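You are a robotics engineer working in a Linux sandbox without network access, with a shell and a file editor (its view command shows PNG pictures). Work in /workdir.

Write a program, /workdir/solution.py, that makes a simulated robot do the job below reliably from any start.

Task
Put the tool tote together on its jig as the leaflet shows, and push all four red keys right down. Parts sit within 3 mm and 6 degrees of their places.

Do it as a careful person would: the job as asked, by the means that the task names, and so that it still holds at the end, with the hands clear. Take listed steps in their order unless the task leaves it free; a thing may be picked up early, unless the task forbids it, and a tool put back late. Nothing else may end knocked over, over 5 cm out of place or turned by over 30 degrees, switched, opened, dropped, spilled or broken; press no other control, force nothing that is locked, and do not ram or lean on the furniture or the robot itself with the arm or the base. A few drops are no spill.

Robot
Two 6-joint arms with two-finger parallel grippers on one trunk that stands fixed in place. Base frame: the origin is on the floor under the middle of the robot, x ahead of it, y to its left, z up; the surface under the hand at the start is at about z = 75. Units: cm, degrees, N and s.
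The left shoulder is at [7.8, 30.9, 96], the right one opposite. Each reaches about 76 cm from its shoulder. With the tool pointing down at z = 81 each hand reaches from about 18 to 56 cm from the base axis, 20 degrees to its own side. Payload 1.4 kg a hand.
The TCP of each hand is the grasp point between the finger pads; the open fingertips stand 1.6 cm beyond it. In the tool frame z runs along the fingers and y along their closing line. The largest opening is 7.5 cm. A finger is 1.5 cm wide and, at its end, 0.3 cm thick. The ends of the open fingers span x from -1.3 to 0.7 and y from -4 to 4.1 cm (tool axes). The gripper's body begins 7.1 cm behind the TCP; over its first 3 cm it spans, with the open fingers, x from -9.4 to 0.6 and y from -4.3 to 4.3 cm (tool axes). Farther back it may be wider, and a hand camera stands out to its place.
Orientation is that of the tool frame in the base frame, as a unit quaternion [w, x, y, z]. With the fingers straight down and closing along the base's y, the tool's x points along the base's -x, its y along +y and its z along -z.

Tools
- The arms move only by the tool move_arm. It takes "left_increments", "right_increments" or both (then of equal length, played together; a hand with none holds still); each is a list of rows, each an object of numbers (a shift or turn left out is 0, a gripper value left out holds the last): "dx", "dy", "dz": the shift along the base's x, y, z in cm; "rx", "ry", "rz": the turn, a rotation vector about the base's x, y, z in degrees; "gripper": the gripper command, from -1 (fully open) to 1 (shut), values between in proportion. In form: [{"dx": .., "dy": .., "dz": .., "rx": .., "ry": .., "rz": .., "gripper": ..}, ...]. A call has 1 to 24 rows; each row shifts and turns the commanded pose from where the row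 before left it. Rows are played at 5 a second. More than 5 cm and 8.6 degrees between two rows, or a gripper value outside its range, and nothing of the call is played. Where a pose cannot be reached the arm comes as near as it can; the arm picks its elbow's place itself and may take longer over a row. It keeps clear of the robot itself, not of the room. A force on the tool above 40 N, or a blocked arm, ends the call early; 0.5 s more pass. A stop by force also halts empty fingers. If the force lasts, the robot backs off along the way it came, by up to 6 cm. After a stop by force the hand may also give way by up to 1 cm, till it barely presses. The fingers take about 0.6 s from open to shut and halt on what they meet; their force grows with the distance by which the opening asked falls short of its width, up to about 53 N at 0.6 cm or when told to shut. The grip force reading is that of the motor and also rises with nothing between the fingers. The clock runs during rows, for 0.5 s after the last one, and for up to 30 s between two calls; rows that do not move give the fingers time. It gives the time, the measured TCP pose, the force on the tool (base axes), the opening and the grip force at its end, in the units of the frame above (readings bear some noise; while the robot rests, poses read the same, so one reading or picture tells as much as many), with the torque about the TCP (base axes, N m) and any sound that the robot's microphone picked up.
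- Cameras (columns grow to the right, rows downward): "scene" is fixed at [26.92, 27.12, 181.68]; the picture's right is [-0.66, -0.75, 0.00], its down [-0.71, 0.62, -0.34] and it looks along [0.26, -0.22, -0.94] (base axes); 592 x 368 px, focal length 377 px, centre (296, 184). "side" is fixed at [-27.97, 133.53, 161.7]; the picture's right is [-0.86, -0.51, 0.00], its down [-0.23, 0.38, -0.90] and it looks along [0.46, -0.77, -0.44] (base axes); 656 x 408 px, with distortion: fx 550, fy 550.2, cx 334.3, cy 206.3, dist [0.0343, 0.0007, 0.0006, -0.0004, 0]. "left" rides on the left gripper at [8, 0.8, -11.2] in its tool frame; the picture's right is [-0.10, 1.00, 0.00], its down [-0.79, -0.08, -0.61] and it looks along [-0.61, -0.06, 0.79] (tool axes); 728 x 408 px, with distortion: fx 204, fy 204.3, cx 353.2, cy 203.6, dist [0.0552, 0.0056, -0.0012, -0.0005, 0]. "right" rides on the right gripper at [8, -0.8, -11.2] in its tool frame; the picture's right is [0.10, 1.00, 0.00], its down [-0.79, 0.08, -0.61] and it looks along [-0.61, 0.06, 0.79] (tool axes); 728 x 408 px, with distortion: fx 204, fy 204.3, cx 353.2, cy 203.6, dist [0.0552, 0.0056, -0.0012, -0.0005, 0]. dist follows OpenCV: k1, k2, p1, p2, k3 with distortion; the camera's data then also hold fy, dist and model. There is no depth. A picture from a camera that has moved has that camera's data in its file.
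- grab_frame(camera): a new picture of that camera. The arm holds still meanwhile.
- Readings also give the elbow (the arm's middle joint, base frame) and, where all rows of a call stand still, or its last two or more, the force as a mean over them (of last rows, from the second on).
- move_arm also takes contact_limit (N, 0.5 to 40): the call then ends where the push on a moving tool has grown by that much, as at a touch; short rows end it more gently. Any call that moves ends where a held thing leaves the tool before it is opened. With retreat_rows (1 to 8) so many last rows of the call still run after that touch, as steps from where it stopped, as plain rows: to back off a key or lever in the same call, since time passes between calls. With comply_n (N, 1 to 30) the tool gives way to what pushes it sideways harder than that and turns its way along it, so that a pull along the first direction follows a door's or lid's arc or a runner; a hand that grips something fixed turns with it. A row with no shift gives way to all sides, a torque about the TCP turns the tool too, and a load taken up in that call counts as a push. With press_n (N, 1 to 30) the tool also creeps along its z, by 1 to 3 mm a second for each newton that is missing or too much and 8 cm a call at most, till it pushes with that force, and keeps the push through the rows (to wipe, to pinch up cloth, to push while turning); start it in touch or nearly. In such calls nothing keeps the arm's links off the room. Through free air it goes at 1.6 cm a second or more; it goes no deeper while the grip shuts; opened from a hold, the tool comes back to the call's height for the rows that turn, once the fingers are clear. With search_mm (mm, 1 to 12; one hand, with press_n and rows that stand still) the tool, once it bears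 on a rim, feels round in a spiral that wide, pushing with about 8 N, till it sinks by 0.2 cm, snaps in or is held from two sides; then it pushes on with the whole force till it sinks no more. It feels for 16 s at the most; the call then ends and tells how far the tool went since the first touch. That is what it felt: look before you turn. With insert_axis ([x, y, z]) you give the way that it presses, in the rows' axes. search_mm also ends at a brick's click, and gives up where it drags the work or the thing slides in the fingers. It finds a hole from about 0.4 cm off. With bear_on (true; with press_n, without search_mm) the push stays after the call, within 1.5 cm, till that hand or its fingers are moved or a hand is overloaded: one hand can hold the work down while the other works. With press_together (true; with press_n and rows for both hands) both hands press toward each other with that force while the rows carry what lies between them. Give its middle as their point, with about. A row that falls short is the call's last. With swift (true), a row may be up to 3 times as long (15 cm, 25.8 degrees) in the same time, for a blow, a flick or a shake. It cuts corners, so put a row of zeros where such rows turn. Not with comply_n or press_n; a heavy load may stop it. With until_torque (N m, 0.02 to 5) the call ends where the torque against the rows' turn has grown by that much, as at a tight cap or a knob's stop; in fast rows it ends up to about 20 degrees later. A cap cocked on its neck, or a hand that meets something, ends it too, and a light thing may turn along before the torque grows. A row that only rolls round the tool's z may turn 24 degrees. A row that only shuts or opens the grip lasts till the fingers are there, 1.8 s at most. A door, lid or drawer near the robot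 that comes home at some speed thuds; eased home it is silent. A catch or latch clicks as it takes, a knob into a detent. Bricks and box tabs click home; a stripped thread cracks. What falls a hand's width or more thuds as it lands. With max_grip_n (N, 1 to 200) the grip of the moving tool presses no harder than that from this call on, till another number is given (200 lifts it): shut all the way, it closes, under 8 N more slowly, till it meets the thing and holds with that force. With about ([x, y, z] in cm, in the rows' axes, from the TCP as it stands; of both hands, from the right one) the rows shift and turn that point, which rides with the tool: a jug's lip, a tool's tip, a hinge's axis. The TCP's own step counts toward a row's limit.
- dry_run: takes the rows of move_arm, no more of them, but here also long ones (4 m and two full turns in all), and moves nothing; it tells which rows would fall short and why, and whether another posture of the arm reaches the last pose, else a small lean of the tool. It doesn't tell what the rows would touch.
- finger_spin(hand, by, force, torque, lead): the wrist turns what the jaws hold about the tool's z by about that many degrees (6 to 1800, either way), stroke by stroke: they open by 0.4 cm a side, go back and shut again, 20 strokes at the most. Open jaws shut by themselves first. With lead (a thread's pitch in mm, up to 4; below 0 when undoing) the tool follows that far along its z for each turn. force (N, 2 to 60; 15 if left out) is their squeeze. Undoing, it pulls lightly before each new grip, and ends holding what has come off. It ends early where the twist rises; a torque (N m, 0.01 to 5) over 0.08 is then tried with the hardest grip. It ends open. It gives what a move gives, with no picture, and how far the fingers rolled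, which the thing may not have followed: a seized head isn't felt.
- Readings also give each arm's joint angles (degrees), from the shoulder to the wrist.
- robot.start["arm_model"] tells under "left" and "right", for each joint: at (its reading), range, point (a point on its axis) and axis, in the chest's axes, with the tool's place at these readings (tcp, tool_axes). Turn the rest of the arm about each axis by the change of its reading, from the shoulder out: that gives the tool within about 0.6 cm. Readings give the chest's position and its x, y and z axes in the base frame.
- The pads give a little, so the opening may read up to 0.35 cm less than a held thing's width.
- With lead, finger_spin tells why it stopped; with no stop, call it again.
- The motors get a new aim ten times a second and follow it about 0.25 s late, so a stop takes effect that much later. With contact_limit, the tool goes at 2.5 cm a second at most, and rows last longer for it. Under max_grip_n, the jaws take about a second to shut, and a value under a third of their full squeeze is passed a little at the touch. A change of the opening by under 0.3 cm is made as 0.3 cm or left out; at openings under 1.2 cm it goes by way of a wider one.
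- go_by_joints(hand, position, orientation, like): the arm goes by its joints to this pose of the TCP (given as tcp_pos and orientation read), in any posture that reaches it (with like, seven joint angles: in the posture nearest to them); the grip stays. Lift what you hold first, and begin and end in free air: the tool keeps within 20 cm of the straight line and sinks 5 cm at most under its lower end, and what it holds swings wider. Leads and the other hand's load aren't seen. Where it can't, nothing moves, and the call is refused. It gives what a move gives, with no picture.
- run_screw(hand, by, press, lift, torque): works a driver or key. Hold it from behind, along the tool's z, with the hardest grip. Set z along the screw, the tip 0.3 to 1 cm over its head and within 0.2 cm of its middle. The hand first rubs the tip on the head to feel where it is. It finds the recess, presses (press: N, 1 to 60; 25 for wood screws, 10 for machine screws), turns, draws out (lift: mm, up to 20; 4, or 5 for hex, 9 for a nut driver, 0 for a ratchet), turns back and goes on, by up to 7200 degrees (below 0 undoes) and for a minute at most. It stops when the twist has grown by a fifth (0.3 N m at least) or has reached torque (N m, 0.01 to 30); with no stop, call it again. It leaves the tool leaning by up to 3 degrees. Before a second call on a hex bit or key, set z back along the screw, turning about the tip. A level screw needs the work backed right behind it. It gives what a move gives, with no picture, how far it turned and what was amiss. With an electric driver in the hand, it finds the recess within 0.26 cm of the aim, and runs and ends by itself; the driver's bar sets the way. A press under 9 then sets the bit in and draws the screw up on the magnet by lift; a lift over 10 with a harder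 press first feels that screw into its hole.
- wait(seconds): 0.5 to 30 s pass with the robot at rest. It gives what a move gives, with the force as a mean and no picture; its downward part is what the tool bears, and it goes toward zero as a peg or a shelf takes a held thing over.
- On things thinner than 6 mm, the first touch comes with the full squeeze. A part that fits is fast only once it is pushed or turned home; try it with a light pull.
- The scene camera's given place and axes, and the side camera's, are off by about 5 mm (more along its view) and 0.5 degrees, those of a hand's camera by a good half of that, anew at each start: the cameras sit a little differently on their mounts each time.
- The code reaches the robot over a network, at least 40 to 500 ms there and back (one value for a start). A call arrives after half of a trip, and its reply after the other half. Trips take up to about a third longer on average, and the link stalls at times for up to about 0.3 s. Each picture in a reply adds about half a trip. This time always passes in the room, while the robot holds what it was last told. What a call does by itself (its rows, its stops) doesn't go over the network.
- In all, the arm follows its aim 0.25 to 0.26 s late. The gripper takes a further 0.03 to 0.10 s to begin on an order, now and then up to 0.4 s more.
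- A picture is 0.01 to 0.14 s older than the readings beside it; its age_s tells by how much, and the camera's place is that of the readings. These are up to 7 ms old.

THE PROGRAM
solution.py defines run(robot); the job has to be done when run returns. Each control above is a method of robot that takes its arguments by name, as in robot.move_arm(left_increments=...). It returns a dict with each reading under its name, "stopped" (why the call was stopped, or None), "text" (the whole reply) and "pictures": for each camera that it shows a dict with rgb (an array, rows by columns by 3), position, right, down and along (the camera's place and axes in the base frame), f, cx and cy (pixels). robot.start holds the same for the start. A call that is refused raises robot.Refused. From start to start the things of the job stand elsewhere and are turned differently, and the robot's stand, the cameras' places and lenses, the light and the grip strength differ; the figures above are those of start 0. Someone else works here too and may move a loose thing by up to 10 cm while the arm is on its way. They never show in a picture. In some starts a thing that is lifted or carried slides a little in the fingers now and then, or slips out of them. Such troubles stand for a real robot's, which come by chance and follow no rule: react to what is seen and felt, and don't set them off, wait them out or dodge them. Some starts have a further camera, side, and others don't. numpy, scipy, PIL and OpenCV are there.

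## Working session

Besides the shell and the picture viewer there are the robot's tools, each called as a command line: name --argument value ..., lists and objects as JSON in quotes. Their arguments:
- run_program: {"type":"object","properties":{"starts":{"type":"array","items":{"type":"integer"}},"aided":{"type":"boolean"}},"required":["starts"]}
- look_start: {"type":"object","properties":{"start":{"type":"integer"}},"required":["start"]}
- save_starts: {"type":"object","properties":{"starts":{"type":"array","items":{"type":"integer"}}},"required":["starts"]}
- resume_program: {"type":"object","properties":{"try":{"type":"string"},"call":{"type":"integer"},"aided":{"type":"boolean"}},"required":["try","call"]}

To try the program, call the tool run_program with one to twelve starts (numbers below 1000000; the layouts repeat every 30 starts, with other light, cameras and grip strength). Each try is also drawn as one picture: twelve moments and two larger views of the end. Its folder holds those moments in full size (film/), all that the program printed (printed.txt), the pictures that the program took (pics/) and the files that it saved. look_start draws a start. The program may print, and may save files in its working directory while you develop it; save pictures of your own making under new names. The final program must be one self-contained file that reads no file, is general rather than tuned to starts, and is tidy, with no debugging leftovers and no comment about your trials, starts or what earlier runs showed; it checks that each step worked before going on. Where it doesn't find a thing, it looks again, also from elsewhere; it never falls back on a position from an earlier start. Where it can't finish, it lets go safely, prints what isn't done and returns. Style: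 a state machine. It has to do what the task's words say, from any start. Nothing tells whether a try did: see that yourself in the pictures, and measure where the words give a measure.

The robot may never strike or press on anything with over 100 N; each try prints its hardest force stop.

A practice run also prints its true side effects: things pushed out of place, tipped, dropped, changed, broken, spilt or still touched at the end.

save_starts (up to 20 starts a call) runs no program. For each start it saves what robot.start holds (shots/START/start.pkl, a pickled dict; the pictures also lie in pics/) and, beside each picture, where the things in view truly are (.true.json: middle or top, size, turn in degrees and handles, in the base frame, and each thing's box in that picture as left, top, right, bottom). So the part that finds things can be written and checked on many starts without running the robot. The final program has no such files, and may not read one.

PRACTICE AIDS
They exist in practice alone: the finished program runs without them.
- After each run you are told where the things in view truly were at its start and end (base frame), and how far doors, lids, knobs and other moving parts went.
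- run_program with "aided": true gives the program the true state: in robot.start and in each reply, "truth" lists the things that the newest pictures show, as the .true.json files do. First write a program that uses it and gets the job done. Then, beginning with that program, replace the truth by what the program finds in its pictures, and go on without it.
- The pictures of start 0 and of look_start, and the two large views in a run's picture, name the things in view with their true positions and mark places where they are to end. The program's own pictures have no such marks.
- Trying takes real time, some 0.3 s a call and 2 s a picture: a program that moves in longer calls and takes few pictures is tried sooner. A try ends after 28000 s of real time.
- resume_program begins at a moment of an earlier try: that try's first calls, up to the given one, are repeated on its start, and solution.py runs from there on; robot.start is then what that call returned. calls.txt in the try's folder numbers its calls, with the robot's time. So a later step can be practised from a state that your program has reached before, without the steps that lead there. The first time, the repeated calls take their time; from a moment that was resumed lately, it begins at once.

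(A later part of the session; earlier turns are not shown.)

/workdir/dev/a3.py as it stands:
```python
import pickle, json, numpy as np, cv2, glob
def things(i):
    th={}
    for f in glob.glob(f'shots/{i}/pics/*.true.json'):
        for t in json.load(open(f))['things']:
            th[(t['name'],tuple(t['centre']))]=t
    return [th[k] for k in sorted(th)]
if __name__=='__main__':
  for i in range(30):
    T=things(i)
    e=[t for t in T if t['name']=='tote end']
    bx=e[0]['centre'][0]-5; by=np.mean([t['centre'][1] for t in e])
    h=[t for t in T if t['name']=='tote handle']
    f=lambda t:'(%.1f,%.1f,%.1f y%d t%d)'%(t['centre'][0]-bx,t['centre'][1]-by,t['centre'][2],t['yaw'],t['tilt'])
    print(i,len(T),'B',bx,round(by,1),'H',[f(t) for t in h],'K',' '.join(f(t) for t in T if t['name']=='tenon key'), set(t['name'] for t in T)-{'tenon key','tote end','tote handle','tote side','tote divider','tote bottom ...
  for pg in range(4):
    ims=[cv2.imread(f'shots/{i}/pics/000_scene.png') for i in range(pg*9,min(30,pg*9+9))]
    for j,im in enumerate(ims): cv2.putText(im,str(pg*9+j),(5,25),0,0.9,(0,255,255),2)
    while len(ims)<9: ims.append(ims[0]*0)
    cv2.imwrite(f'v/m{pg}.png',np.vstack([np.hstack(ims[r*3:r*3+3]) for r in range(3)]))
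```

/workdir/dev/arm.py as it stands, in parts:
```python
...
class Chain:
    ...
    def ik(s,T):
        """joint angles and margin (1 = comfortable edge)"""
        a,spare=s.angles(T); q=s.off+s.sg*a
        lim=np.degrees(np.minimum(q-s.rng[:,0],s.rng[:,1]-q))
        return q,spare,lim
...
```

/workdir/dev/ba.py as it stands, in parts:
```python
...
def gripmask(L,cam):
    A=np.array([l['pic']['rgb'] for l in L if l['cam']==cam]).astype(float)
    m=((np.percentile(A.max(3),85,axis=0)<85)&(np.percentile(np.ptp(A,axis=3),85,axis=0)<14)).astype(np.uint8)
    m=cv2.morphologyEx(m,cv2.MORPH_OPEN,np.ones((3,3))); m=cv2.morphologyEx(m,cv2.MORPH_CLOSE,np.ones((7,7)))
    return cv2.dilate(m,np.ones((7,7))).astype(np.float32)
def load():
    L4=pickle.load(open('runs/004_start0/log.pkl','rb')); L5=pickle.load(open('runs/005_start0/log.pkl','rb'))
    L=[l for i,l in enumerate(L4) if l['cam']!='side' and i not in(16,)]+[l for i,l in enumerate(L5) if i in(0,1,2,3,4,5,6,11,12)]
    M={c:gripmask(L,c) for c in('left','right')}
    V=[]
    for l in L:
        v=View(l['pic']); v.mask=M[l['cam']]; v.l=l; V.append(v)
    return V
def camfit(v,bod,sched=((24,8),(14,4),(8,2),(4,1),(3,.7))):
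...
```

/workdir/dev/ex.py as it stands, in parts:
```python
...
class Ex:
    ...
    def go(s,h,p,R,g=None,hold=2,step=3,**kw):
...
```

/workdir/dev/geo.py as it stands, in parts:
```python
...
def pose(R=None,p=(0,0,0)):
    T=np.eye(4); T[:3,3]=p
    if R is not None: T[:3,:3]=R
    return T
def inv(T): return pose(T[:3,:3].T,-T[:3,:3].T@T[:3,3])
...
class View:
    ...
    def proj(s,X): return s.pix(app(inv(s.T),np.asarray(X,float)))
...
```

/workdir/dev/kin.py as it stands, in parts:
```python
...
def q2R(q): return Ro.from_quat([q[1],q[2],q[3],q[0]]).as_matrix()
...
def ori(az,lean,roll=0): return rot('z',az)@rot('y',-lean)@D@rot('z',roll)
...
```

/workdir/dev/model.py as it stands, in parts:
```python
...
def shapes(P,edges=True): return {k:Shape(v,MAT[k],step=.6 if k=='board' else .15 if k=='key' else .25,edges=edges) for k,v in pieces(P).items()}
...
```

View /workdir/v/a.png

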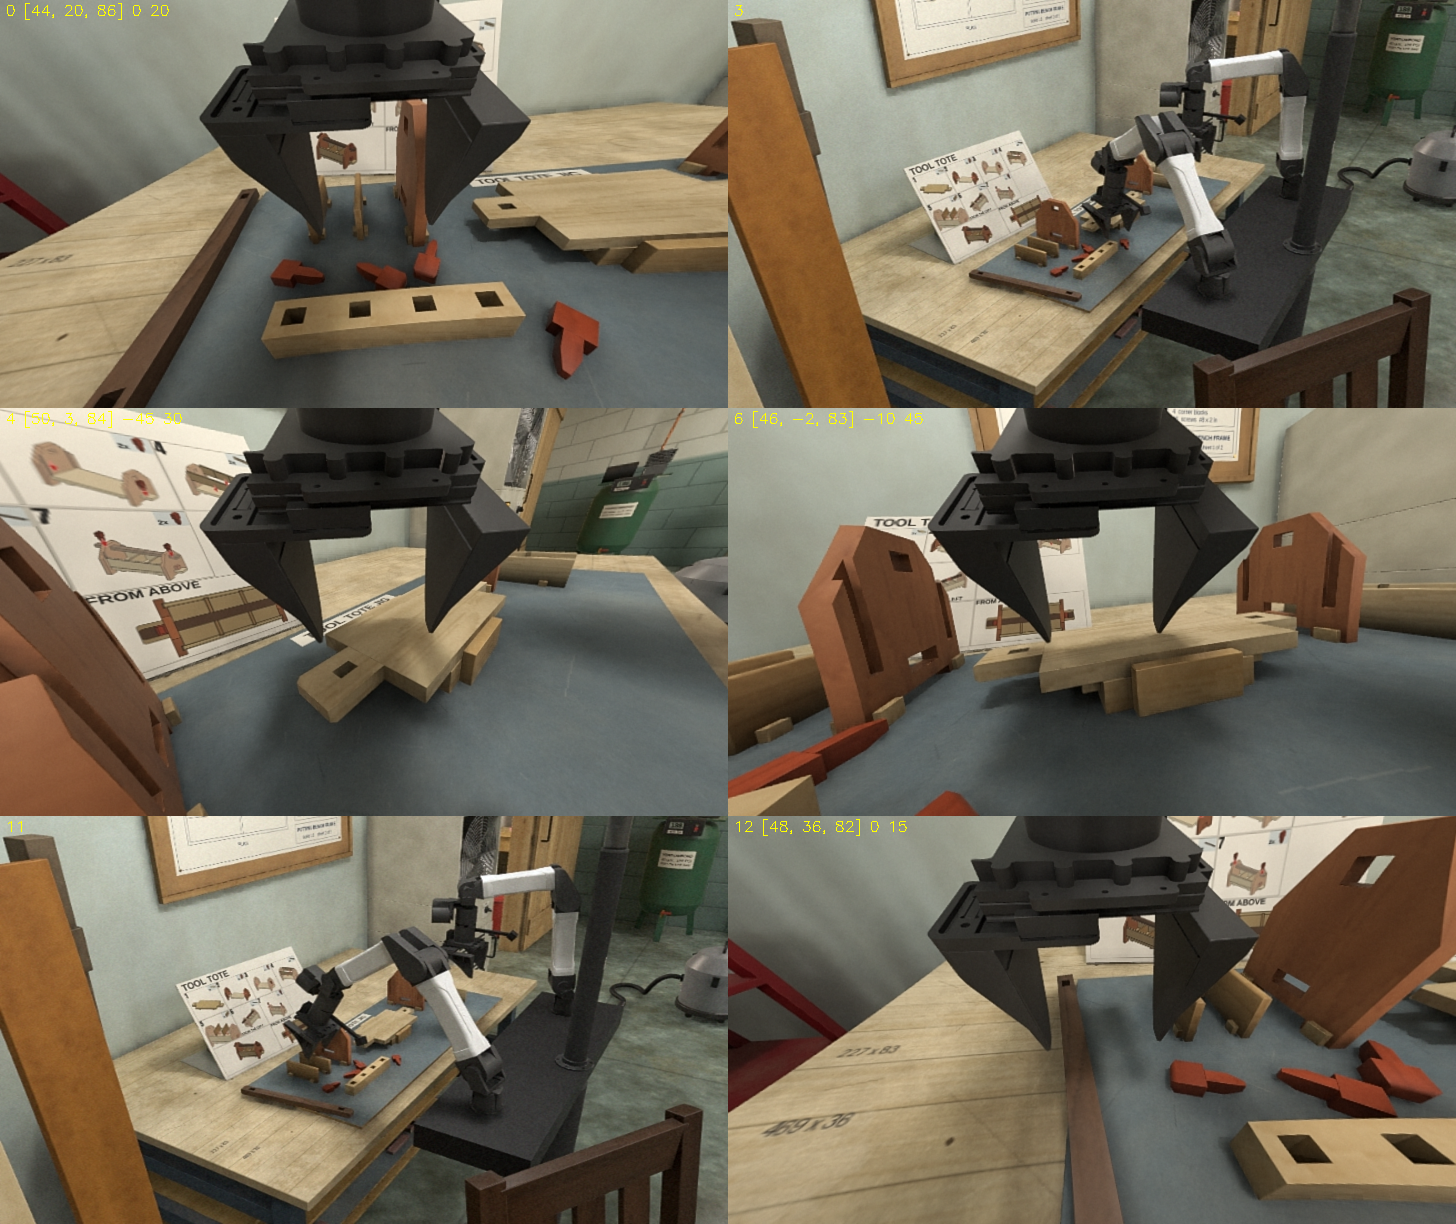

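```bash
cd /workdir; OMP_NUM_THREADS=1 python -c "
import pickle,numpy as np
np.set_printoptions(precision=2,suppress=True,linewidth=200)
o=pickle.load(open('runs/008_start8/q.pkl','rb'))
q0=o[0][0]
for q,qq,ja,f,t in o: print(np.degrees(q-q0)[0].round(1),np.degrees(q-qq),np.array(f),t)
st=pickle.load(open('shots/0/start.pkl','rb')); print(st.keys()); print(st['arm_model']['left'])
"; cat runs/008_start8/printed.txt | cut -c1-200 | head -30; head -5 runs/008_start8/calls.txt | cut -c1-300
```

```text
0.0 [-0.01  0.39  0.21 -0.57 -0.35 -0.03] [-3.3  1.5 -0.3] 4.8
0.2 [ 0.09  0.26  0.28 -0.19 -0.09  0.16] [-0.1 -1.1 -0.3] 5.9
0.4 [ 0.16  0.07  0.36 -0.34  0.09  0.22] [-1.1  0.7  0. ] 7.0
0.6 [ 0.07 -0.07  0.2  -0.07  0.18  0.26] [ 1.  -0.7  0.5] 8.1
0.9 [ 0.13 -0.12 -0.14 -0.03  0.36  0.09] [-0.1  1.7 -3.3] 9.2
1.2 [ 0.24 -0.36  0.03  0.23  0.56  0.2 ] [ 0.7 -0.3 -0.4] 10.3
1.5 [ 0.03 -0.48  0.15 -0.05  0.26 -0.11] [-0.2  0.  -0.2] 11.5
1.3 [-0.11 -0.26 -0.03 -0.1  -0.05 -0.23] [ 1.4 -0.4 -0.5] 12.6
1.1 [-0.17 -0.24  0.23 -0.44 -0.21 -0.38] [-1.5  0.  -0.1] 13.7
0.9 [-0.2   0.04 -0.12 -0.02 -0.18 -0.09] [0.1 0.1 0.8] 14.8
0.7 [-0.17  0.22 -0.22 -0.18 -0.26 -0.07] [-1.8 -0.8 -0.2] 16.0
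0.5 [-0.05  0.4  -0.41 -0.11 -0.02 -0.21] [-2.   0.6 -0.8] 17.1
0.3 [-0.11  0.02  0.04 -0.31 -0.27 -0.26] [-1.2  0.5  0.3] 18.2
0.0 [-0.19  0.11 -0.13 -0.27 -0.04 -0.1 ] [ 1.5  0.  -1. ] 19.3
-0.3 [-0.18  0.23 -0.31  0.2  -0.15 -0.23] [-1.7  0.5  0.6] 20.4
-0.6 [-0.18 -0.11  0.02  0.12 -0.02 -0.11] [-6.4  2.7 -0.7] 21.6
-1.0 [-0.02  0.18 -0.15 -0.03  0.14 -0.34] [-0.9 -0.7 -0.2] 22.7
-0.5 [ 0.2  -0.29 -0.25  0.44  0.24  0.12] [-2.8  1.4 -1. ] 23.8
0.0 [ 0.06 -0.47  0.1   0.31  0.27  0.35] [ 2.5 -1.   0.7] 24.9
0.5 [ 0.19 -0.47  0.18 -0.07  0.47  0.28] [ 0.4 -0.2  0. ] 26.0
dict_keys(['stopped', 'text', 't', 'left_tcp_pos', 'left_orientation', 'left_force', 'left_ft_torque', 'left_width', 'left_grasp_force', 'left_joint angles', 'left_elbow', 'right_tcp_pos', 'right_orientation', 'right_force', 'right_ft_torque', 'right_width', 'right_grasp_force', 'right_joint angles', 'right_elbow', 'chest position', 'chest axes', 'pictures', 'arm_model'])
{'at': [-26.45, 5.06, 0.0, 94.79, 79.91, 90.54, -26.43], 'range': [[-148.0, 173.0], [-88.0, 118.0], [0.0, 0.0], [2.0, 175.0], [-88.0, 88.0], [2.0, 178.0], [-118.0, 118.0]], 'point': [[6.0, 30.0, -4.09], [7.79, 30.89, 0.0], [7.79, 30.89, 0.0], [9.88, 31.93, 26.3], [32.41, 43.14, 28.02], [35.97, 44.91, 20.63], [32.43, 43.19, 17.09]], 'axis': [[0.0, 0.0, -1.0], [-0.4455, 0.8953, 0.0], [0.0, 0.0, 0.0], [-0.4455, 0.8953, 0.0], [-0.4455, 0.8953, 0.0], [0.8953, 0.4455, 0.0041], [0.0006, -0.0103, 0.9999]], 'slides': [False, False, False, False, False, False, False], 'tcp': [28.02, 43.32, 3.99], 'tool_axes': [[-1.0, -0.0005, 0.0006], [-0.0005, 0.9999, 0.0103], [-0.0006, 0.0103, -0.9999]]}
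left cmd [38. -2. 78.] err [ 0.05 -0.14  0.3 ] [-0.5 -0.  -0.1] None [-0.6, 0.2, 0.9] 0.0 30.9
left cmd [38.  -2.  77.5] err [ 0.08 -0.17  0.58] [-0.4 -0.   0.1] None [-0.3, -1.2, 2.8] 0.0 31.9
left cmd [38. -2. 77.] err [ 0.06 -0.2   1.06] [-0.4 -0.  -0.1] None [0.0, -0.7, 4.6] 0.0 32.9
left cmd [38.  -2.  76.5] err [ 0.07 -0.19  1.53] [-0.4 -0.  -0.1] None [0.6, -1.1, 7.8] 0.0 33.9
left cmd [38. -2. 76.] err [ 0.03 -0.22  2.  ] [-0.4 -0.  -0.1] None [-1.2, 0.8, 8.8] 0.0 34.9
left cmd [38. -2. 75.] err [ 0.02 -0.24  2.91] [-0.4 -0.  -0.1] None [-1.6, 2.5, 13.1] 0.0 35.8
left cmd [38. -2. 74.] err [ 0.03 -0.22  3.86] [-0.4 -0.  -0.1] None [-1.6, 3.9, 17.8] 0.0 36.9
left cmd [38. -2. 73.] err [ 0.04 -0.21  4.81] [-0.4 -0.  -0.1] None [-4.0, 4.6, 21.0] 0.0 37.9
left cmd [38. -2. 72.] err [ 0.06 -0.21  5.73] [-0.5 -0.  -0.3] None [-6.6, 6.2, 24.2] 0.0 38.8
left cmd [38.  0. 78.] err [ 0.1  -0.13  0.22] [0.3 0.1 0.2] None [-0.1, -0.3, 1.2] 0.0 46.9
left cmd [38.   0.  77.5] err [ 0.17 -0.24  0.48] [-0.  -0.2  0.4] None [-0.4, 0.8, 3.2] 0.0 47.9
left cmd [38.  0. 77.] err [ 0.16 -0.36  0.9 ] [-0.8  0.1  0.2] None [-2.1, 1.0, 3.9] 0.0 48.9
left cmd [38.   0.  76.5] err [ 0.19 -0.61  1.37] [-1.6  0.4  0.3] None [-2.6, 0.5, 6.1] 0.0 49.9
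left cmd [38.  0. 76.] err [ 0.13 -0.84  1.84] [-2.5  0.7  0.1] None [-3.6, 2.2, 9.3] 0.0 50.8
left cmd [38.  0. 75.] err [ 0.22 -1.3   2.73] [-3.8  1.3  0.4] None [-5.7, 2.6, 12.0] 0.0 51.8
left cmd [38.  0. 74.] err [ 0.17 -1.73  3.64] [-5.3  2.   0.1] None [-6.5, 2.3, 14.8] 0.0 52.8
left cmd [38.  0. 73.] err [ 0.32 -1.96  4.57] [-5.7  2.5  0.6] None [-11.1, 5.6, 23.4] 0.0 53.8
left cmd [38.  0. 72.] err [ 0.62 -2.07  5.51] [-5.9  3.4  1.7] None [-9.1, 5.9, 27.9] 0.0 54.8
1 2.6 s move_arm
2 4.8 s move_arm
3 4.9 s grab_frame
4 5.9 s move_arm
5 6.0 s grab_frame
```

```bash
cd /workdir; cat > solution.py <<'EOF'
import sys; sys.path.insert(0,'/workdir/dev')
from ex import *
from arm import *
def run(robot):
    e=Ex(robot); C=Chain(robot.start,'left'); out=[]
    R=ori(-10,50); p=np.array([50.,0,100])
    e.go('left',[45,25,104],ori(-20,30)); e.go('left',p,R)
    def log(tag,r): out.append((tag,pose(e.cmd['left'][1],e.cmd['left'][0]),pose(q2R(r['left_orientation']),r['left_tcp_pos']),r['left_force'],r['t']))
    for i in range(4): log('still',e.go('left',p,R,hold=0))
    for i in range(2): log('wait',robot.wait(seconds=2))
    for ax in (1,2,0):
        for d in [.03]*14+[-.03]*18:
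            p=p.copy(); p[ax]+=d; log('ax%d'%ax,e.go('left',p,R,hold=0))
    pickle.dump((out,C),open('q.pkl','wb'))
EOF
```

```text
(no output)
```

run_program --starts '[0]'

```text
start 0: the program ran to its end; ended at 92 s after 104 calls; force stops 0; side effects: none; picture: runs/009_start0/film.png
truly, at the start (base frame, cm): tote end middle [56.5, -29.2, 83.4], turned -90.0 degrees; tote handle middle [50.5, 38.5, 76.9], turned -172.0 degrees; tote end middle [56.5, 15.2, 83.4], turned 90.0 degrees; tenon key middle [46.9, 28.2, 76.8], turned -107.0 degrees; tote side middle [51.5, -37.0, 78.6], turned 0.0 degrees; tenon key middle [45.8, 20.2, 76.8], turned 57.0 degrees; tote side middle [51.5, -43.0, 78.6], turned 180.0 degrees; tenon key middle [47.5, 14.7, 76.8], turned -30.0 degrees; tote divider middle [56.5, 22.0, 78.5], turned 0.0 degrees; tenon key middle [39.6, 7.3, 76.8], turned 135.0 degrees; tote divider middle [56.5, 27.5, 78.5], turned 0.0 degrees; tote bottom middle [51.5, -7.0, 78.7], turned -90.0 degrees; tool tote jig board middle [49.0, -7.0, 77.2], turned -90.0 degrees
truly, at the end (base frame, cm): tote end middle [56.5, -29.2, 83.4], turned -90.0 degrees; tote handle middle [50.5, 38.5, 76.9], turned -172.0 degrees; tote end middle [56.5, 15.2, 83.4], turned 90.0 degrees; tenon key middle [46.9, 28.2, 76.8], turned -107.0 degrees; tote side middle [51.5, -37.0, 78.6], turned 0.0 degrees; tenon key middle [45.8, 20.2, 76.8], turned 57.0 degrees; tote side middle [51.5, -43.0, 78.6], turned 180.0 degrees; tenon key middle [47.5, 14.7, 76.8], turned -30.0 degrees; tote divider middle [56.5, 22.0, 78.5], turned 0.0 degrees; tenon key middle [39.6, 7.3, 76.8], turned 135.0 degrees; tote divider middle [56.5, 27.5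, 78.5], turned 0.0 degrees; tote bottom middle [51.5, -7.0, 78.7], turned -90.0 degrees; tool tote jig board middle [49.0, -7.0, 77.2], turned -90.0 degrees; tool tote leaflet middle [80.9, 15.7, 88.3], turned -96.0 degrees
```

```bash
cd /workdir; python -c "import matplotlib; print(matplotlib.__version__)"; OMP_NUM_THREADS=1 python -c "
import sys; sys.path.insert(0,'dev')
from arm import *
np.set_printoptions(precision=2,suppress=True,linewidth=200)
o,C=pickle.load(open('runs/009_start0/q.pkl','rb'))
p0=o[0][1][:3,3]
for i,(tag,A,T,f,t) in enumerate(o):
    if i<72: print(tag,(A[:3,3]-p0),(T[:3,3]-p0),np.degrees(C.ik(A[None])[0]-C.ik(T[None])[0])[0])
"
```

```text
still [0. 0. 0.] [0.02 0.15 0.21] [ 0.24  0.22  0.2  -0.37  0.43  0.32]
still [0. 0. 0.] [0.02 0.15 0.21] [ 0.24  0.22  0.2  -0.37  0.43  0.32]
still [0. 0. 0.] [0.02 0.15 0.22] [ 0.2   0.15  0.33 -0.51  0.25  0.21]
still [0. 0. 0.] [0.02 0.15 0.22] [ 0.2   0.15  0.33 -0.51  0.25  0.21]
wait [0. 0. 0.] [0.02 0.15 0.22] [ 0.2   0.15  0.33 -0.51  0.25  0.21]
wait [0. 0. 0.] [0.03 0.14 0.23] [ 0.2   0.12  0.4  -0.55  0.25  0.21]
ax1 [0.   0.03 0.  ] [0.03 0.14 0.23] [ 0.17  0.07  0.48 -0.58  0.23  0.18]
ax1 [0.   0.06 0.  ] [0.03 0.14 0.23] [ 0.14  0.02  0.55 -0.62  0.21  0.16]
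ax1 [0.   0.09 0.  ] [0.03 0.13 0.23] [ 0.1  -0.04  0.64 -0.66  0.18  0.13]
ax1 [0.   0.12 0.  ] [0.03 0.13 0.23] [ 0.07 -0.09  0.71 -0.69  0.16  0.11]
ax1 [0.   0.15 0.  ] [0.03 0.13 0.23] [ 0.04 -0.14  0.79 -0.73  0.14  0.09]
ax1 [0.   0.18 0.  ] [-0.01  0.12  0.09] [-0.03 -0.13  0.46 -0.43  0.08  0.03]
ax1 [0.   0.21 0.  ] [-0.02  0.12  0.11] [-0.07 -0.16  0.55 -0.5   0.06  0.  ]
ax1 [0.   0.24 0.  ] [-0.02  0.12  0.1 ] [-0.1  -0.21  0.6  -0.51  0.04 -0.02]
ax1 [0.   0.27 0.  ] [-0.02  0.12  0.1 ] [-0.13 -0.26  0.67 -0.54  0.01 -0.04]
ax1 [0.  0.3 0. ] [-0.02  0.12  0.09] [-0.16 -0.3   0.72 -0.55 -0.01 -0.06]
ax1 [0.   0.33 0.  ] [0.06 0.2  0.07] [-0.05 -0.37  0.77 -0.5   0.07  0.02]
ax1 [0.   0.36 0.  ] [ 0.02  0.26 -0.08] [-0.07 -0.42  0.61 -0.51 -0.02 -0.14]
ax1 [0.   0.39 0.  ] [ 0.02  0.26 -0.08] [-0.1  -0.47  0.68 -0.54 -0.05 -0.16]
ax1 [0.   0.42 0.  ] [ 0.02  0.26 -0.08] [-0.13 -0.52  0.75 -0.57 -0.07 -0.19]
ax1 [0.   0.39 0.  ] [ 0.02  0.26 -0.08] [-0.1  -0.47  0.68 -0.54 -0.05 -0.16]
ax1 [0.   0.36 0.  ] [ 0.02  0.27 -0.08] [-0.06 -0.41  0.59 -0.5  -0.02 -0.13]
ax1 [0.   0.33 0.  ] [ 0.02  0.27 -0.08] [-0.03 -0.36  0.52 -0.47  0.   -0.11]
ax1 [0.  0.3 0. ] [ 0.02  0.27 -0.08] [ 0.   -0.31  0.45 -0.43  0.03 -0.09]
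ax1 [0.   0.27 0.  ] [ 0.01  0.24 -0.07] [ 0.04 -0.23  0.33 -0.33  0.19  0.02]
ax1 [0.   0.24 0.  ] [0.02 0.2  0.02] [ 0.01 -0.16  0.34 -0.27  0.12  0.07]
ax1 [0.   0.21 0.  ] [0.01 0.18 0.01] [ 0.01 -0.12  0.27 -0.23  0.12  0.07]
ax1 [0.   0.18 0.  ] [0.01 0.18 0.02] [ 0.04 -0.07  0.22 -0.22  0.14  0.09]
ax1 [0.   0.15 0.  ] [0.08 0.24 0.01] [ 0.18 -0.07  0.18 -0.16  0.19  0.09]
ax1 [0.   0.12 0.  ] [0.   0.15 0.04] [ 0.06 -0.01  0.16 -0.22  0.16  0.11]
ax1 [0.   0.09 0.  ] [0.   0.15 0.05] [ 0.09  0.04  0.11 -0.21  0.18  0.13]
ax1 [0.   0.06 0.  ] [0.05 0.02 0.1 ] [ 0.05 -0.09  0.35 -0.2   0.14 -0.01]
ax1 [0.   0.03 0.  ] [0.05 0.02 0.1 ] [ 0.07 -0.04  0.27 -0.16  0.17  0.02]
ax1 [0. 0. 0.] [0.05 0.01 0.1 ] [ 0.09 -0.01  0.23 -0.14  0.18  0.03]
ax1 [ 0.   -0.03  0.  ] [0.07 0.03 0.1 ] [ 0.16  0.03  0.16 -0.1   0.23  0.08]
ax1 [ 0.   -0.06  0.  ] [ 0.04 -0.02  0.11] [ 0.16  0.12  0.04 -0.    0.37  0.16]
ax1 [ 0.   -0.09  0.  ] [ 0.04 -0.01  0.11] [ 0.2   0.18 -0.06  0.04  0.4   0.19]
ax1 [ 0.   -0.12  0.  ] [ 0.04 -0.02  0.11] [ 0.22  0.22 -0.11  0.06  0.41  0.2 ]
ax2 [ 0.   -0.12  0.03] [ 0.06 -0.06  0.29] [ 0.13  0.16  0.24 -0.17  0.15  0.13]
ax2 [ 0.   -0.12  0.06] [ 0.06 -0.06  0.29] [ 0.13  0.16  0.18 -0.1   0.15  0.13]
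ax2 [ 0.   -0.12  0.09] [ 0.06 -0.13  0.35] [ 0.1   0.11  0.3  -0.12  0.27  0.19]
ax2 [ 0.   -0.12  0.12] [ 0.06 -0.13  0.35] [ 0.1   0.11  0.23 -0.06  0.27  0.19]
ax2 [ 0.   -0.12  0.15] [ 0.06 -0.13  0.35] [0.1  0.11 0.17 0.01 0.27 0.19]
ax2 [ 0.   -0.12  0.18] [ 0.07 -0.09  0.35] [0.11 0.1  0.13 0.02 0.18 0.22]
ax2 [ 0.   -0.12  0.21] [ 0.08 -0.17  0.37] [ 0.04 -0.05  0.33 -0.05  0.13  0.17]
ax2 [ 0.   -0.12  0.24] [ 0.1  -0.15  0.38] [ 0.07 -0.06  0.3  -0.02  0.11  0.08]
ax2 [ 0.   -0.12  0.27] [ 0.1  -0.15  0.38] [ 0.07 -0.06  0.23  0.05  0.11  0.08]
ax2 [ 0.   -0.12  0.3 ] [ 0.1  -0.15  0.38] [ 0.07 -0.06  0.17  0.12  0.11  0.08]
ax2 [ 0.   -0.12  0.33] [ 0.06 -0.16  0.45] [0.03 0.   0.16 0.06 0.13 0.17]
ax2 [ 0.   -0.12  0.36] [ 0.02 -0.17  0.48] [-0.01  0.06  0.08  0.07  0.1   0.13]
ax2 [ 0.   -0.12  0.39] [ 0.05 -0.15  0.45] [ 0.05 -0.08  0.24 -0.1   0.15  0.  ]
ax2 [ 0.   -0.12  0.42] [ 0.05 -0.12  0.51] [ 0.08 -0.03  0.23 -0.13  0.17  0.02]
ax2 [ 0.   -0.12  0.39] [ 0.06 -0.11  0.51] [ 0.1  -0.03  0.3  -0.19  0.19  0.04]
ax2 [ 0.   -0.12  0.36] [ 0.07 -0.11  0.51] [ 0.11 -0.05  0.4  -0.27  0.19  0.04]
ax2 [ 0.   -0.12  0.33] [ 0.07 -0.11  0.51] [ 0.11 -0.05  0.47 -0.34  0.19  0.04]
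ax2 [ 0.   -0.12  0.3 ] [ 0.07 -0.11  0.51] [ 0.11 -0.05  0.53 -0.4   0.19  0.04]
ax2 [ 0.   -0.12  0.27] [ 0.03 -0.16  0.41] [ 0.03 -0.06  0.39 -0.28  0.13 -0.02]
ax2 [ 0.   -0.12  0.24] [ 0.04 -0.15  0.39] [ 0.05 -0.06  0.41 -0.29  0.15 -0.  ]
ax2 [ 0.   -0.12  0.21] [ 0.04 -0.15  0.39] [ 0.05 -0.06  0.48 -0.36  0.15 -0.  ]
ax2 [ 0.   -0.12  0.18] [ 0.03 -0.15  0.39] [ 0.04 -0.04  0.52 -0.42  0.14 -0.01]
ax2 [ 0.   -0.12  0.15] [ 0.06 -0.15  0.37] [ 0.06 -0.09  0.62 -0.46  0.16  0.01]
ax2 [ 0.   -0.12  0.12] [ 0.06 -0.13  0.33] [ 0.08 -0.06  0.55 -0.42  0.17  0.02]
ax2 [ 0.   -0.12  0.09] [ 0.06 -0.13  0.32] [ 0.08 -0.06  0.6  -0.46  0.17  0.02]
ax2 [ 0.   -0.12  0.06] [ 0.06 -0.13  0.32] [ 0.08 -0.06  0.66 -0.53  0.17  0.02]
ax2 [ 0.   -0.12  0.03] [ 0.08 -0.14  0.31] [ 0.09 -0.11  0.78 -0.6   0.18  0.03]
ax2 [ 0.   -0.12  0.  ] [ 0.08 -0.14  0.31] [ 0.09 -0.11  0.85 -0.67  0.18  0.03]
ax2 [ 0.   -0.12 -0.03] [ 0.08 -0.14  0.3 ] [ 0.09 -0.11  0.9  -0.71  0.18  0.03]
ax2 [ 0.   -0.12 -0.06] [ 0.12 -0.17  0.33] [ 0.07 -0.12  0.96 -0.62  0.1   0.08]
ax2 [ 0.   -0.12 -0.09] [ 0.12 -0.17  0.33] [ 0.07 -0.12  1.03 -0.69  0.1   0.08]
ax2 [ 0.   -0.12 -0.12] [ 0.07 -0.18  0.28] [ 0.02 -0.04  0.86 -0.6   0.12  0.16]
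ax0 [ 0.03 -0.12 -0.12] [ 0.07 -0.19  0.26] [ 0.01 -0.11  1.02 -0.86  0.12 -0.03]
ax0 [ 0.06 -0.12 -0.12] [ 0.1  -0.2   0.22] [ 0.   -0.12  0.94 -0.76  0.16  0.07]Traceback (most recent call last):
  File "<string>", line 1, in <module>
    import matplotlib; print(matplotlib.__version__)
    ^^^^^^^^^^^^^^^^^
ModuleNotFoundError: No module named 'matplotlib'
```

```bash
cd /workdir; cat > dev/a9.py <<'EOF'
import sys; sys.path.insert(0,'dev')
from arm import *
from ba import *
np.set_printoptions(precision=2,suppress=True,linewidth=220)
L=pickle.load(open('runs/008_start0/log.pkl','rb')); o=pickle.load(open('runs/008_start0/q.pkl','rb'))
st=pickle.load(open('shots/0/start.pkl','rb')); C=Chain(st,'left')
P,lay,_=pickle.load(open('dev/ba.pkl','rb')); S=shapes(P); bod=[(S[n],T) for n,T in lay]
M=gripmask(pickle.load(open('runs/004_start0/log.pkl','rb')),'left')
Ms=[]
for l in L[:20]:
    v=View(l['pic']); rd=l['read']; T=pose(q2R(rd['left_orientation']),rd['left_tcp_pos']); Ms.append(inv(T)@v.read)
M0=Ms[0]; M0[:3,3]=np.mean([m[:3,3] for m in Ms],0)
q00=None
for l,m,oo in zip(L[:20],Ms,o):
    v=View(l['pic']); v.mask=M; camfit(v,bod); rd=l['read']; T=pose(q2R(rd['left_orientation']),rd['left_tcp_pos'])
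    p,R=C.k.fk(oo[0]); A=pose(R,p)
    qj=np.radians(np.array(rd['left_joint angles'])[[0,1,3,4,5,6]]); p,R=C.k.fk(qj)
    Tt=v.T@inv(M0); Tc=v.read@inv(M0)
    if q00 is None: q00=Tt[:3,3]-A[:3,3]
    print('tcp-cmd',T[:3,3]-A[:3,3],'cam-cmd',Tc[:3,3]-A[:3,3],'joints-cmd',p-A[:3,3],'true-cmd',Tt[:3,3]-A[:3,3]-q00,'dq',np.degrees(oo[0]-qj))
print(L[0]['read']['left_tcp_pos'],L[0]['read']['left_orientation'],L[0]['pic']['position'],L[0]['pic']['right'])
EOF
OMP_NUM_THREADS=1 python dev/a9.py
```

```text
tcp-cmd [-0.07  0.01  0.09] cam-cmd [-0.08 -0.01  0.08] joints-cmd [-0.07  0.05  0.09] true-cmd [0. 0. 0.] dq [ 0.02  0.05  0.23 -0.52 -0.06 -0.29]
tcp-cmd [ 0.09 -0.03  0.08] cam-cmd [ 0.07 -0.05  0.09] joints-cmd [0.09 0.01 0.05] true-cmd [ 0.17 -0.01 -0.01] dq [ 0.12 -0.15  0.33 -0.22  0.14 -0.09]
tcp-cmd [-0.11  0.02 -0.3 ] cam-cmd [-0.06  0.07 -0.28] joints-cmd [-0.13  0.01 -0.32] true-cmd [-0.    0.03 -0.38] dq [ 0.02 -0.35 -0.07 -0.12  0.24  0.01]
tcp-cmd [ 0.01  0.   -0.2 ] cam-cmd [-0.01  0.01 -0.2 ] joints-cmd [-0.   -0.02 -0.19] true-cmd [ 0.12  0.06 -0.33] dq [ 0.12 -0.25 -0.07  0.18  0.44  0.11]
tcp-cmd [ 0.04 -0.04 -0.13] cam-cmd [ 0.05 -0.06 -0.14] joints-cmd [ 0.03 -0.07 -0.14] true-cmd [ 0.18  0.02 -0.26] dq [-0.08 -0.25  0.03  0.18 -0.06  0.01]
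tcp-cmd [-0.01  0.11 -0.21] cam-cmd [-0.06  0.04 -0.18] joints-cmd [-0.01  0.09 -0.22] true-cmd [ 0.04  0.07 -0.27] dq [ 0.12 -0.35  0.13 -0.22  0.14  0.21]
tcp-cmd [ 0.12 -0.07 -0.14] cam-cmd [ 0.11 -0.09 -0.15] joints-cmd [ 0.1  -0.06 -0.15] true-cmd [ 0.23 -0.04 -0.23] dq [ 0.02 -0.45  0.33 -0.02  0.04 -0.09]
tcp-cmd [-0.07 -0.04 -0.15] cam-cmd [-0.09 -0.06 -0.16] joints-cmd [-0.06 -0.01 -0.15] true-cmd [ 0.   -0.06 -0.23] dq [-0.08 -0.25  0.13 -0.22 -0.16 -0.29]
tcp-cmd [-0.11 -0.07 -0.09] cam-cmd [-0.12 -0.09 -0.1 ] joints-cmd [-0.1  -0.07 -0.08] true-cmd [-0.08 -0.16 -0.18] dq [-0.18 -0.05 -0.07 -0.02 -0.26 -0.49]
tcp-cmd [-0.17 -0.06 -0.04] cam-cmd [-0.18 -0.1  -0.04] joints-cmd [-0.21 -0.08 -0.12] true-cmd [-0.16 -0.22 -0.12] dq [-0.18  0.05 -0.27 -0.02  0.04 -0.19]
tcp-cmd [-0.15 -0.01  0.02] cam-cmd [-0.12 -0.02  0.  ] joints-cmd [-0.13 -0.    0.04] true-cmd [-0.12 -0.15 -0.06] dq [-0.08  0.15 -0.07 -0.22 -0.06 -0.19]
tcp-cmd [-0.05 -0.1   0.07] cam-cmd [-0.09 -0.08  0.07] joints-cmd [-0.1  -0.09  0.03] true-cmd [-0.05 -0.22 -0.  ] dq [-0.18  0.15 -0.17  0.08 -0.16 -0.39]
tcp-cmd [-0.17 -0.05  0.02] cam-cmd [-0.19 -0.01  0.02] joints-cmd [-0.15 -0.04  0.07] true-cmd [-0.16 -0.19 -0.03] dq [-0.18  0.25 -0.17 -0.12 -0.26 -0.39]
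tcp-cmd [-0.16 -0.07  0.05] cam-cmd [-0.2  -0.07  0.04] joints-cmd [-0.17 -0.04  0.07] true-cmd [-0.17 -0.23 -0.02] dq [-0.18  0.35 -0.37  0.08 -0.16 -0.19]
tcp-cmd [-0.09 -0.07  0.03] cam-cmd [-0.1  -0.09  0.02] joints-cmd [-0.13 -0.1   0.01] true-cmd [-0.08 -0.24 -0.05] dq [-0.28  0.05  0.03 -0.22 -0.36 -0.29]
tcp-cmd [-0.07 -0.06 -0.03] cam-cmd [-0.12 -0.07 -0.02] joints-cmd [-0.11 -0.06 -0.06] true-cmd [-0.07 -0.21 -0.09] dq [-0.28  0.15 -0.37  0.28 -0.56 -0.49]
tcp-cmd [-0.04 -0.03  0.12] cam-cmd [-0.06 -0.07  0.08] joints-cmd [-0.07 -0.05  0.07] true-cmd [-0.05 -0.24  0.01] dq [-0.18  0.25 -0.27  0.18 -0.26  0.01]
tcp-cmd [ 0.03  0.03 -0.17] cam-cmd [ 0.02 -0.   -0.18] joints-cmd [-0.    0.01 -0.25] true-cmd [ 0.13  0.02 -0.3 ] dq [-0.08 -0.25 -0.17  0.28 -0.26 -0.09]
tcp-cmd [ 0.04  0.08 -0.28] cam-cmd [ 0.02  0.08 -0.28] joints-cmd [ 0.03  0.1  -0.25] true-cmd [ 0.12  0.08 -0.38] dq [ 0.12 -0.35  0.03 -0.02  0.04  0.21]
tcp-cmd [ 0.1   0.04 -0.13] cam-cmd [ 0.06  0.05 -0.15] joints-cmd [ 0.07  0.03 -0.18] true-cmd [ 0.24  0.07 -0.27] dq [ 0.12 -0.25 -0.07  0.28  0.14  0.01]
[46.93, 8.01, 90.08] [0.28, 0.325, 0.898, -0.103] [37.44 16.94 94.73] [0.7  0.71 0.05]
```

```bash
cd /workdir
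cat > dev/a10.py <<'EOF'
import sys; sys.path.insert(0,'dev')
from geo import *
L=pickle.load(open('runs/004_start0/log.pkl','rb'))
ims=[]
for i in (4,):
    v=View(L[i]['pic']); rd=L[i]['read']; T=pose(q2R(rd['left_orientation']),rd['left_tcp_pos']); v.T=inv(T)@v.read
    sc=4; im=cv2.resize((255*(v.rgb[:,:,::-1]/255.)**.45).astype(np.uint8),None,fx=sc,fy=sc,interpolation=cv2.INTER_CUBIC)
    for z,x0,x1,t in [(1.6,-.4,.7,.3),(0,-1.5,.75,.7),(-2.4,-3.5,.85,1.35),(-4,-5.1,.9,2),(-5.1,-7.2,.9,2.5),(-6.2,-9.4,.8,2.5)]:
        for s in(1,-1):
            for X,c in (((x0,s*3.75,z),(255,0,0)),((x1,s*3.75,z),(0,255,0)),((x1,s*(3.75+t),z),(0,0,255))):
                u=(v.proj(np.array(X))+.5)*sc-.5; cv2.circle(im,tuple(u.round().astype(int)),3,c,-1)
    im=im[::-1,::-1][:260*sc,180*sc:550*sc]
    ims.append(im)
cv2.imwrite('v/a.png',np.vstack(ims))
EOF
OMP_NUM_THREADS=1 python dev/a10.py
```

```text
(no output)
```

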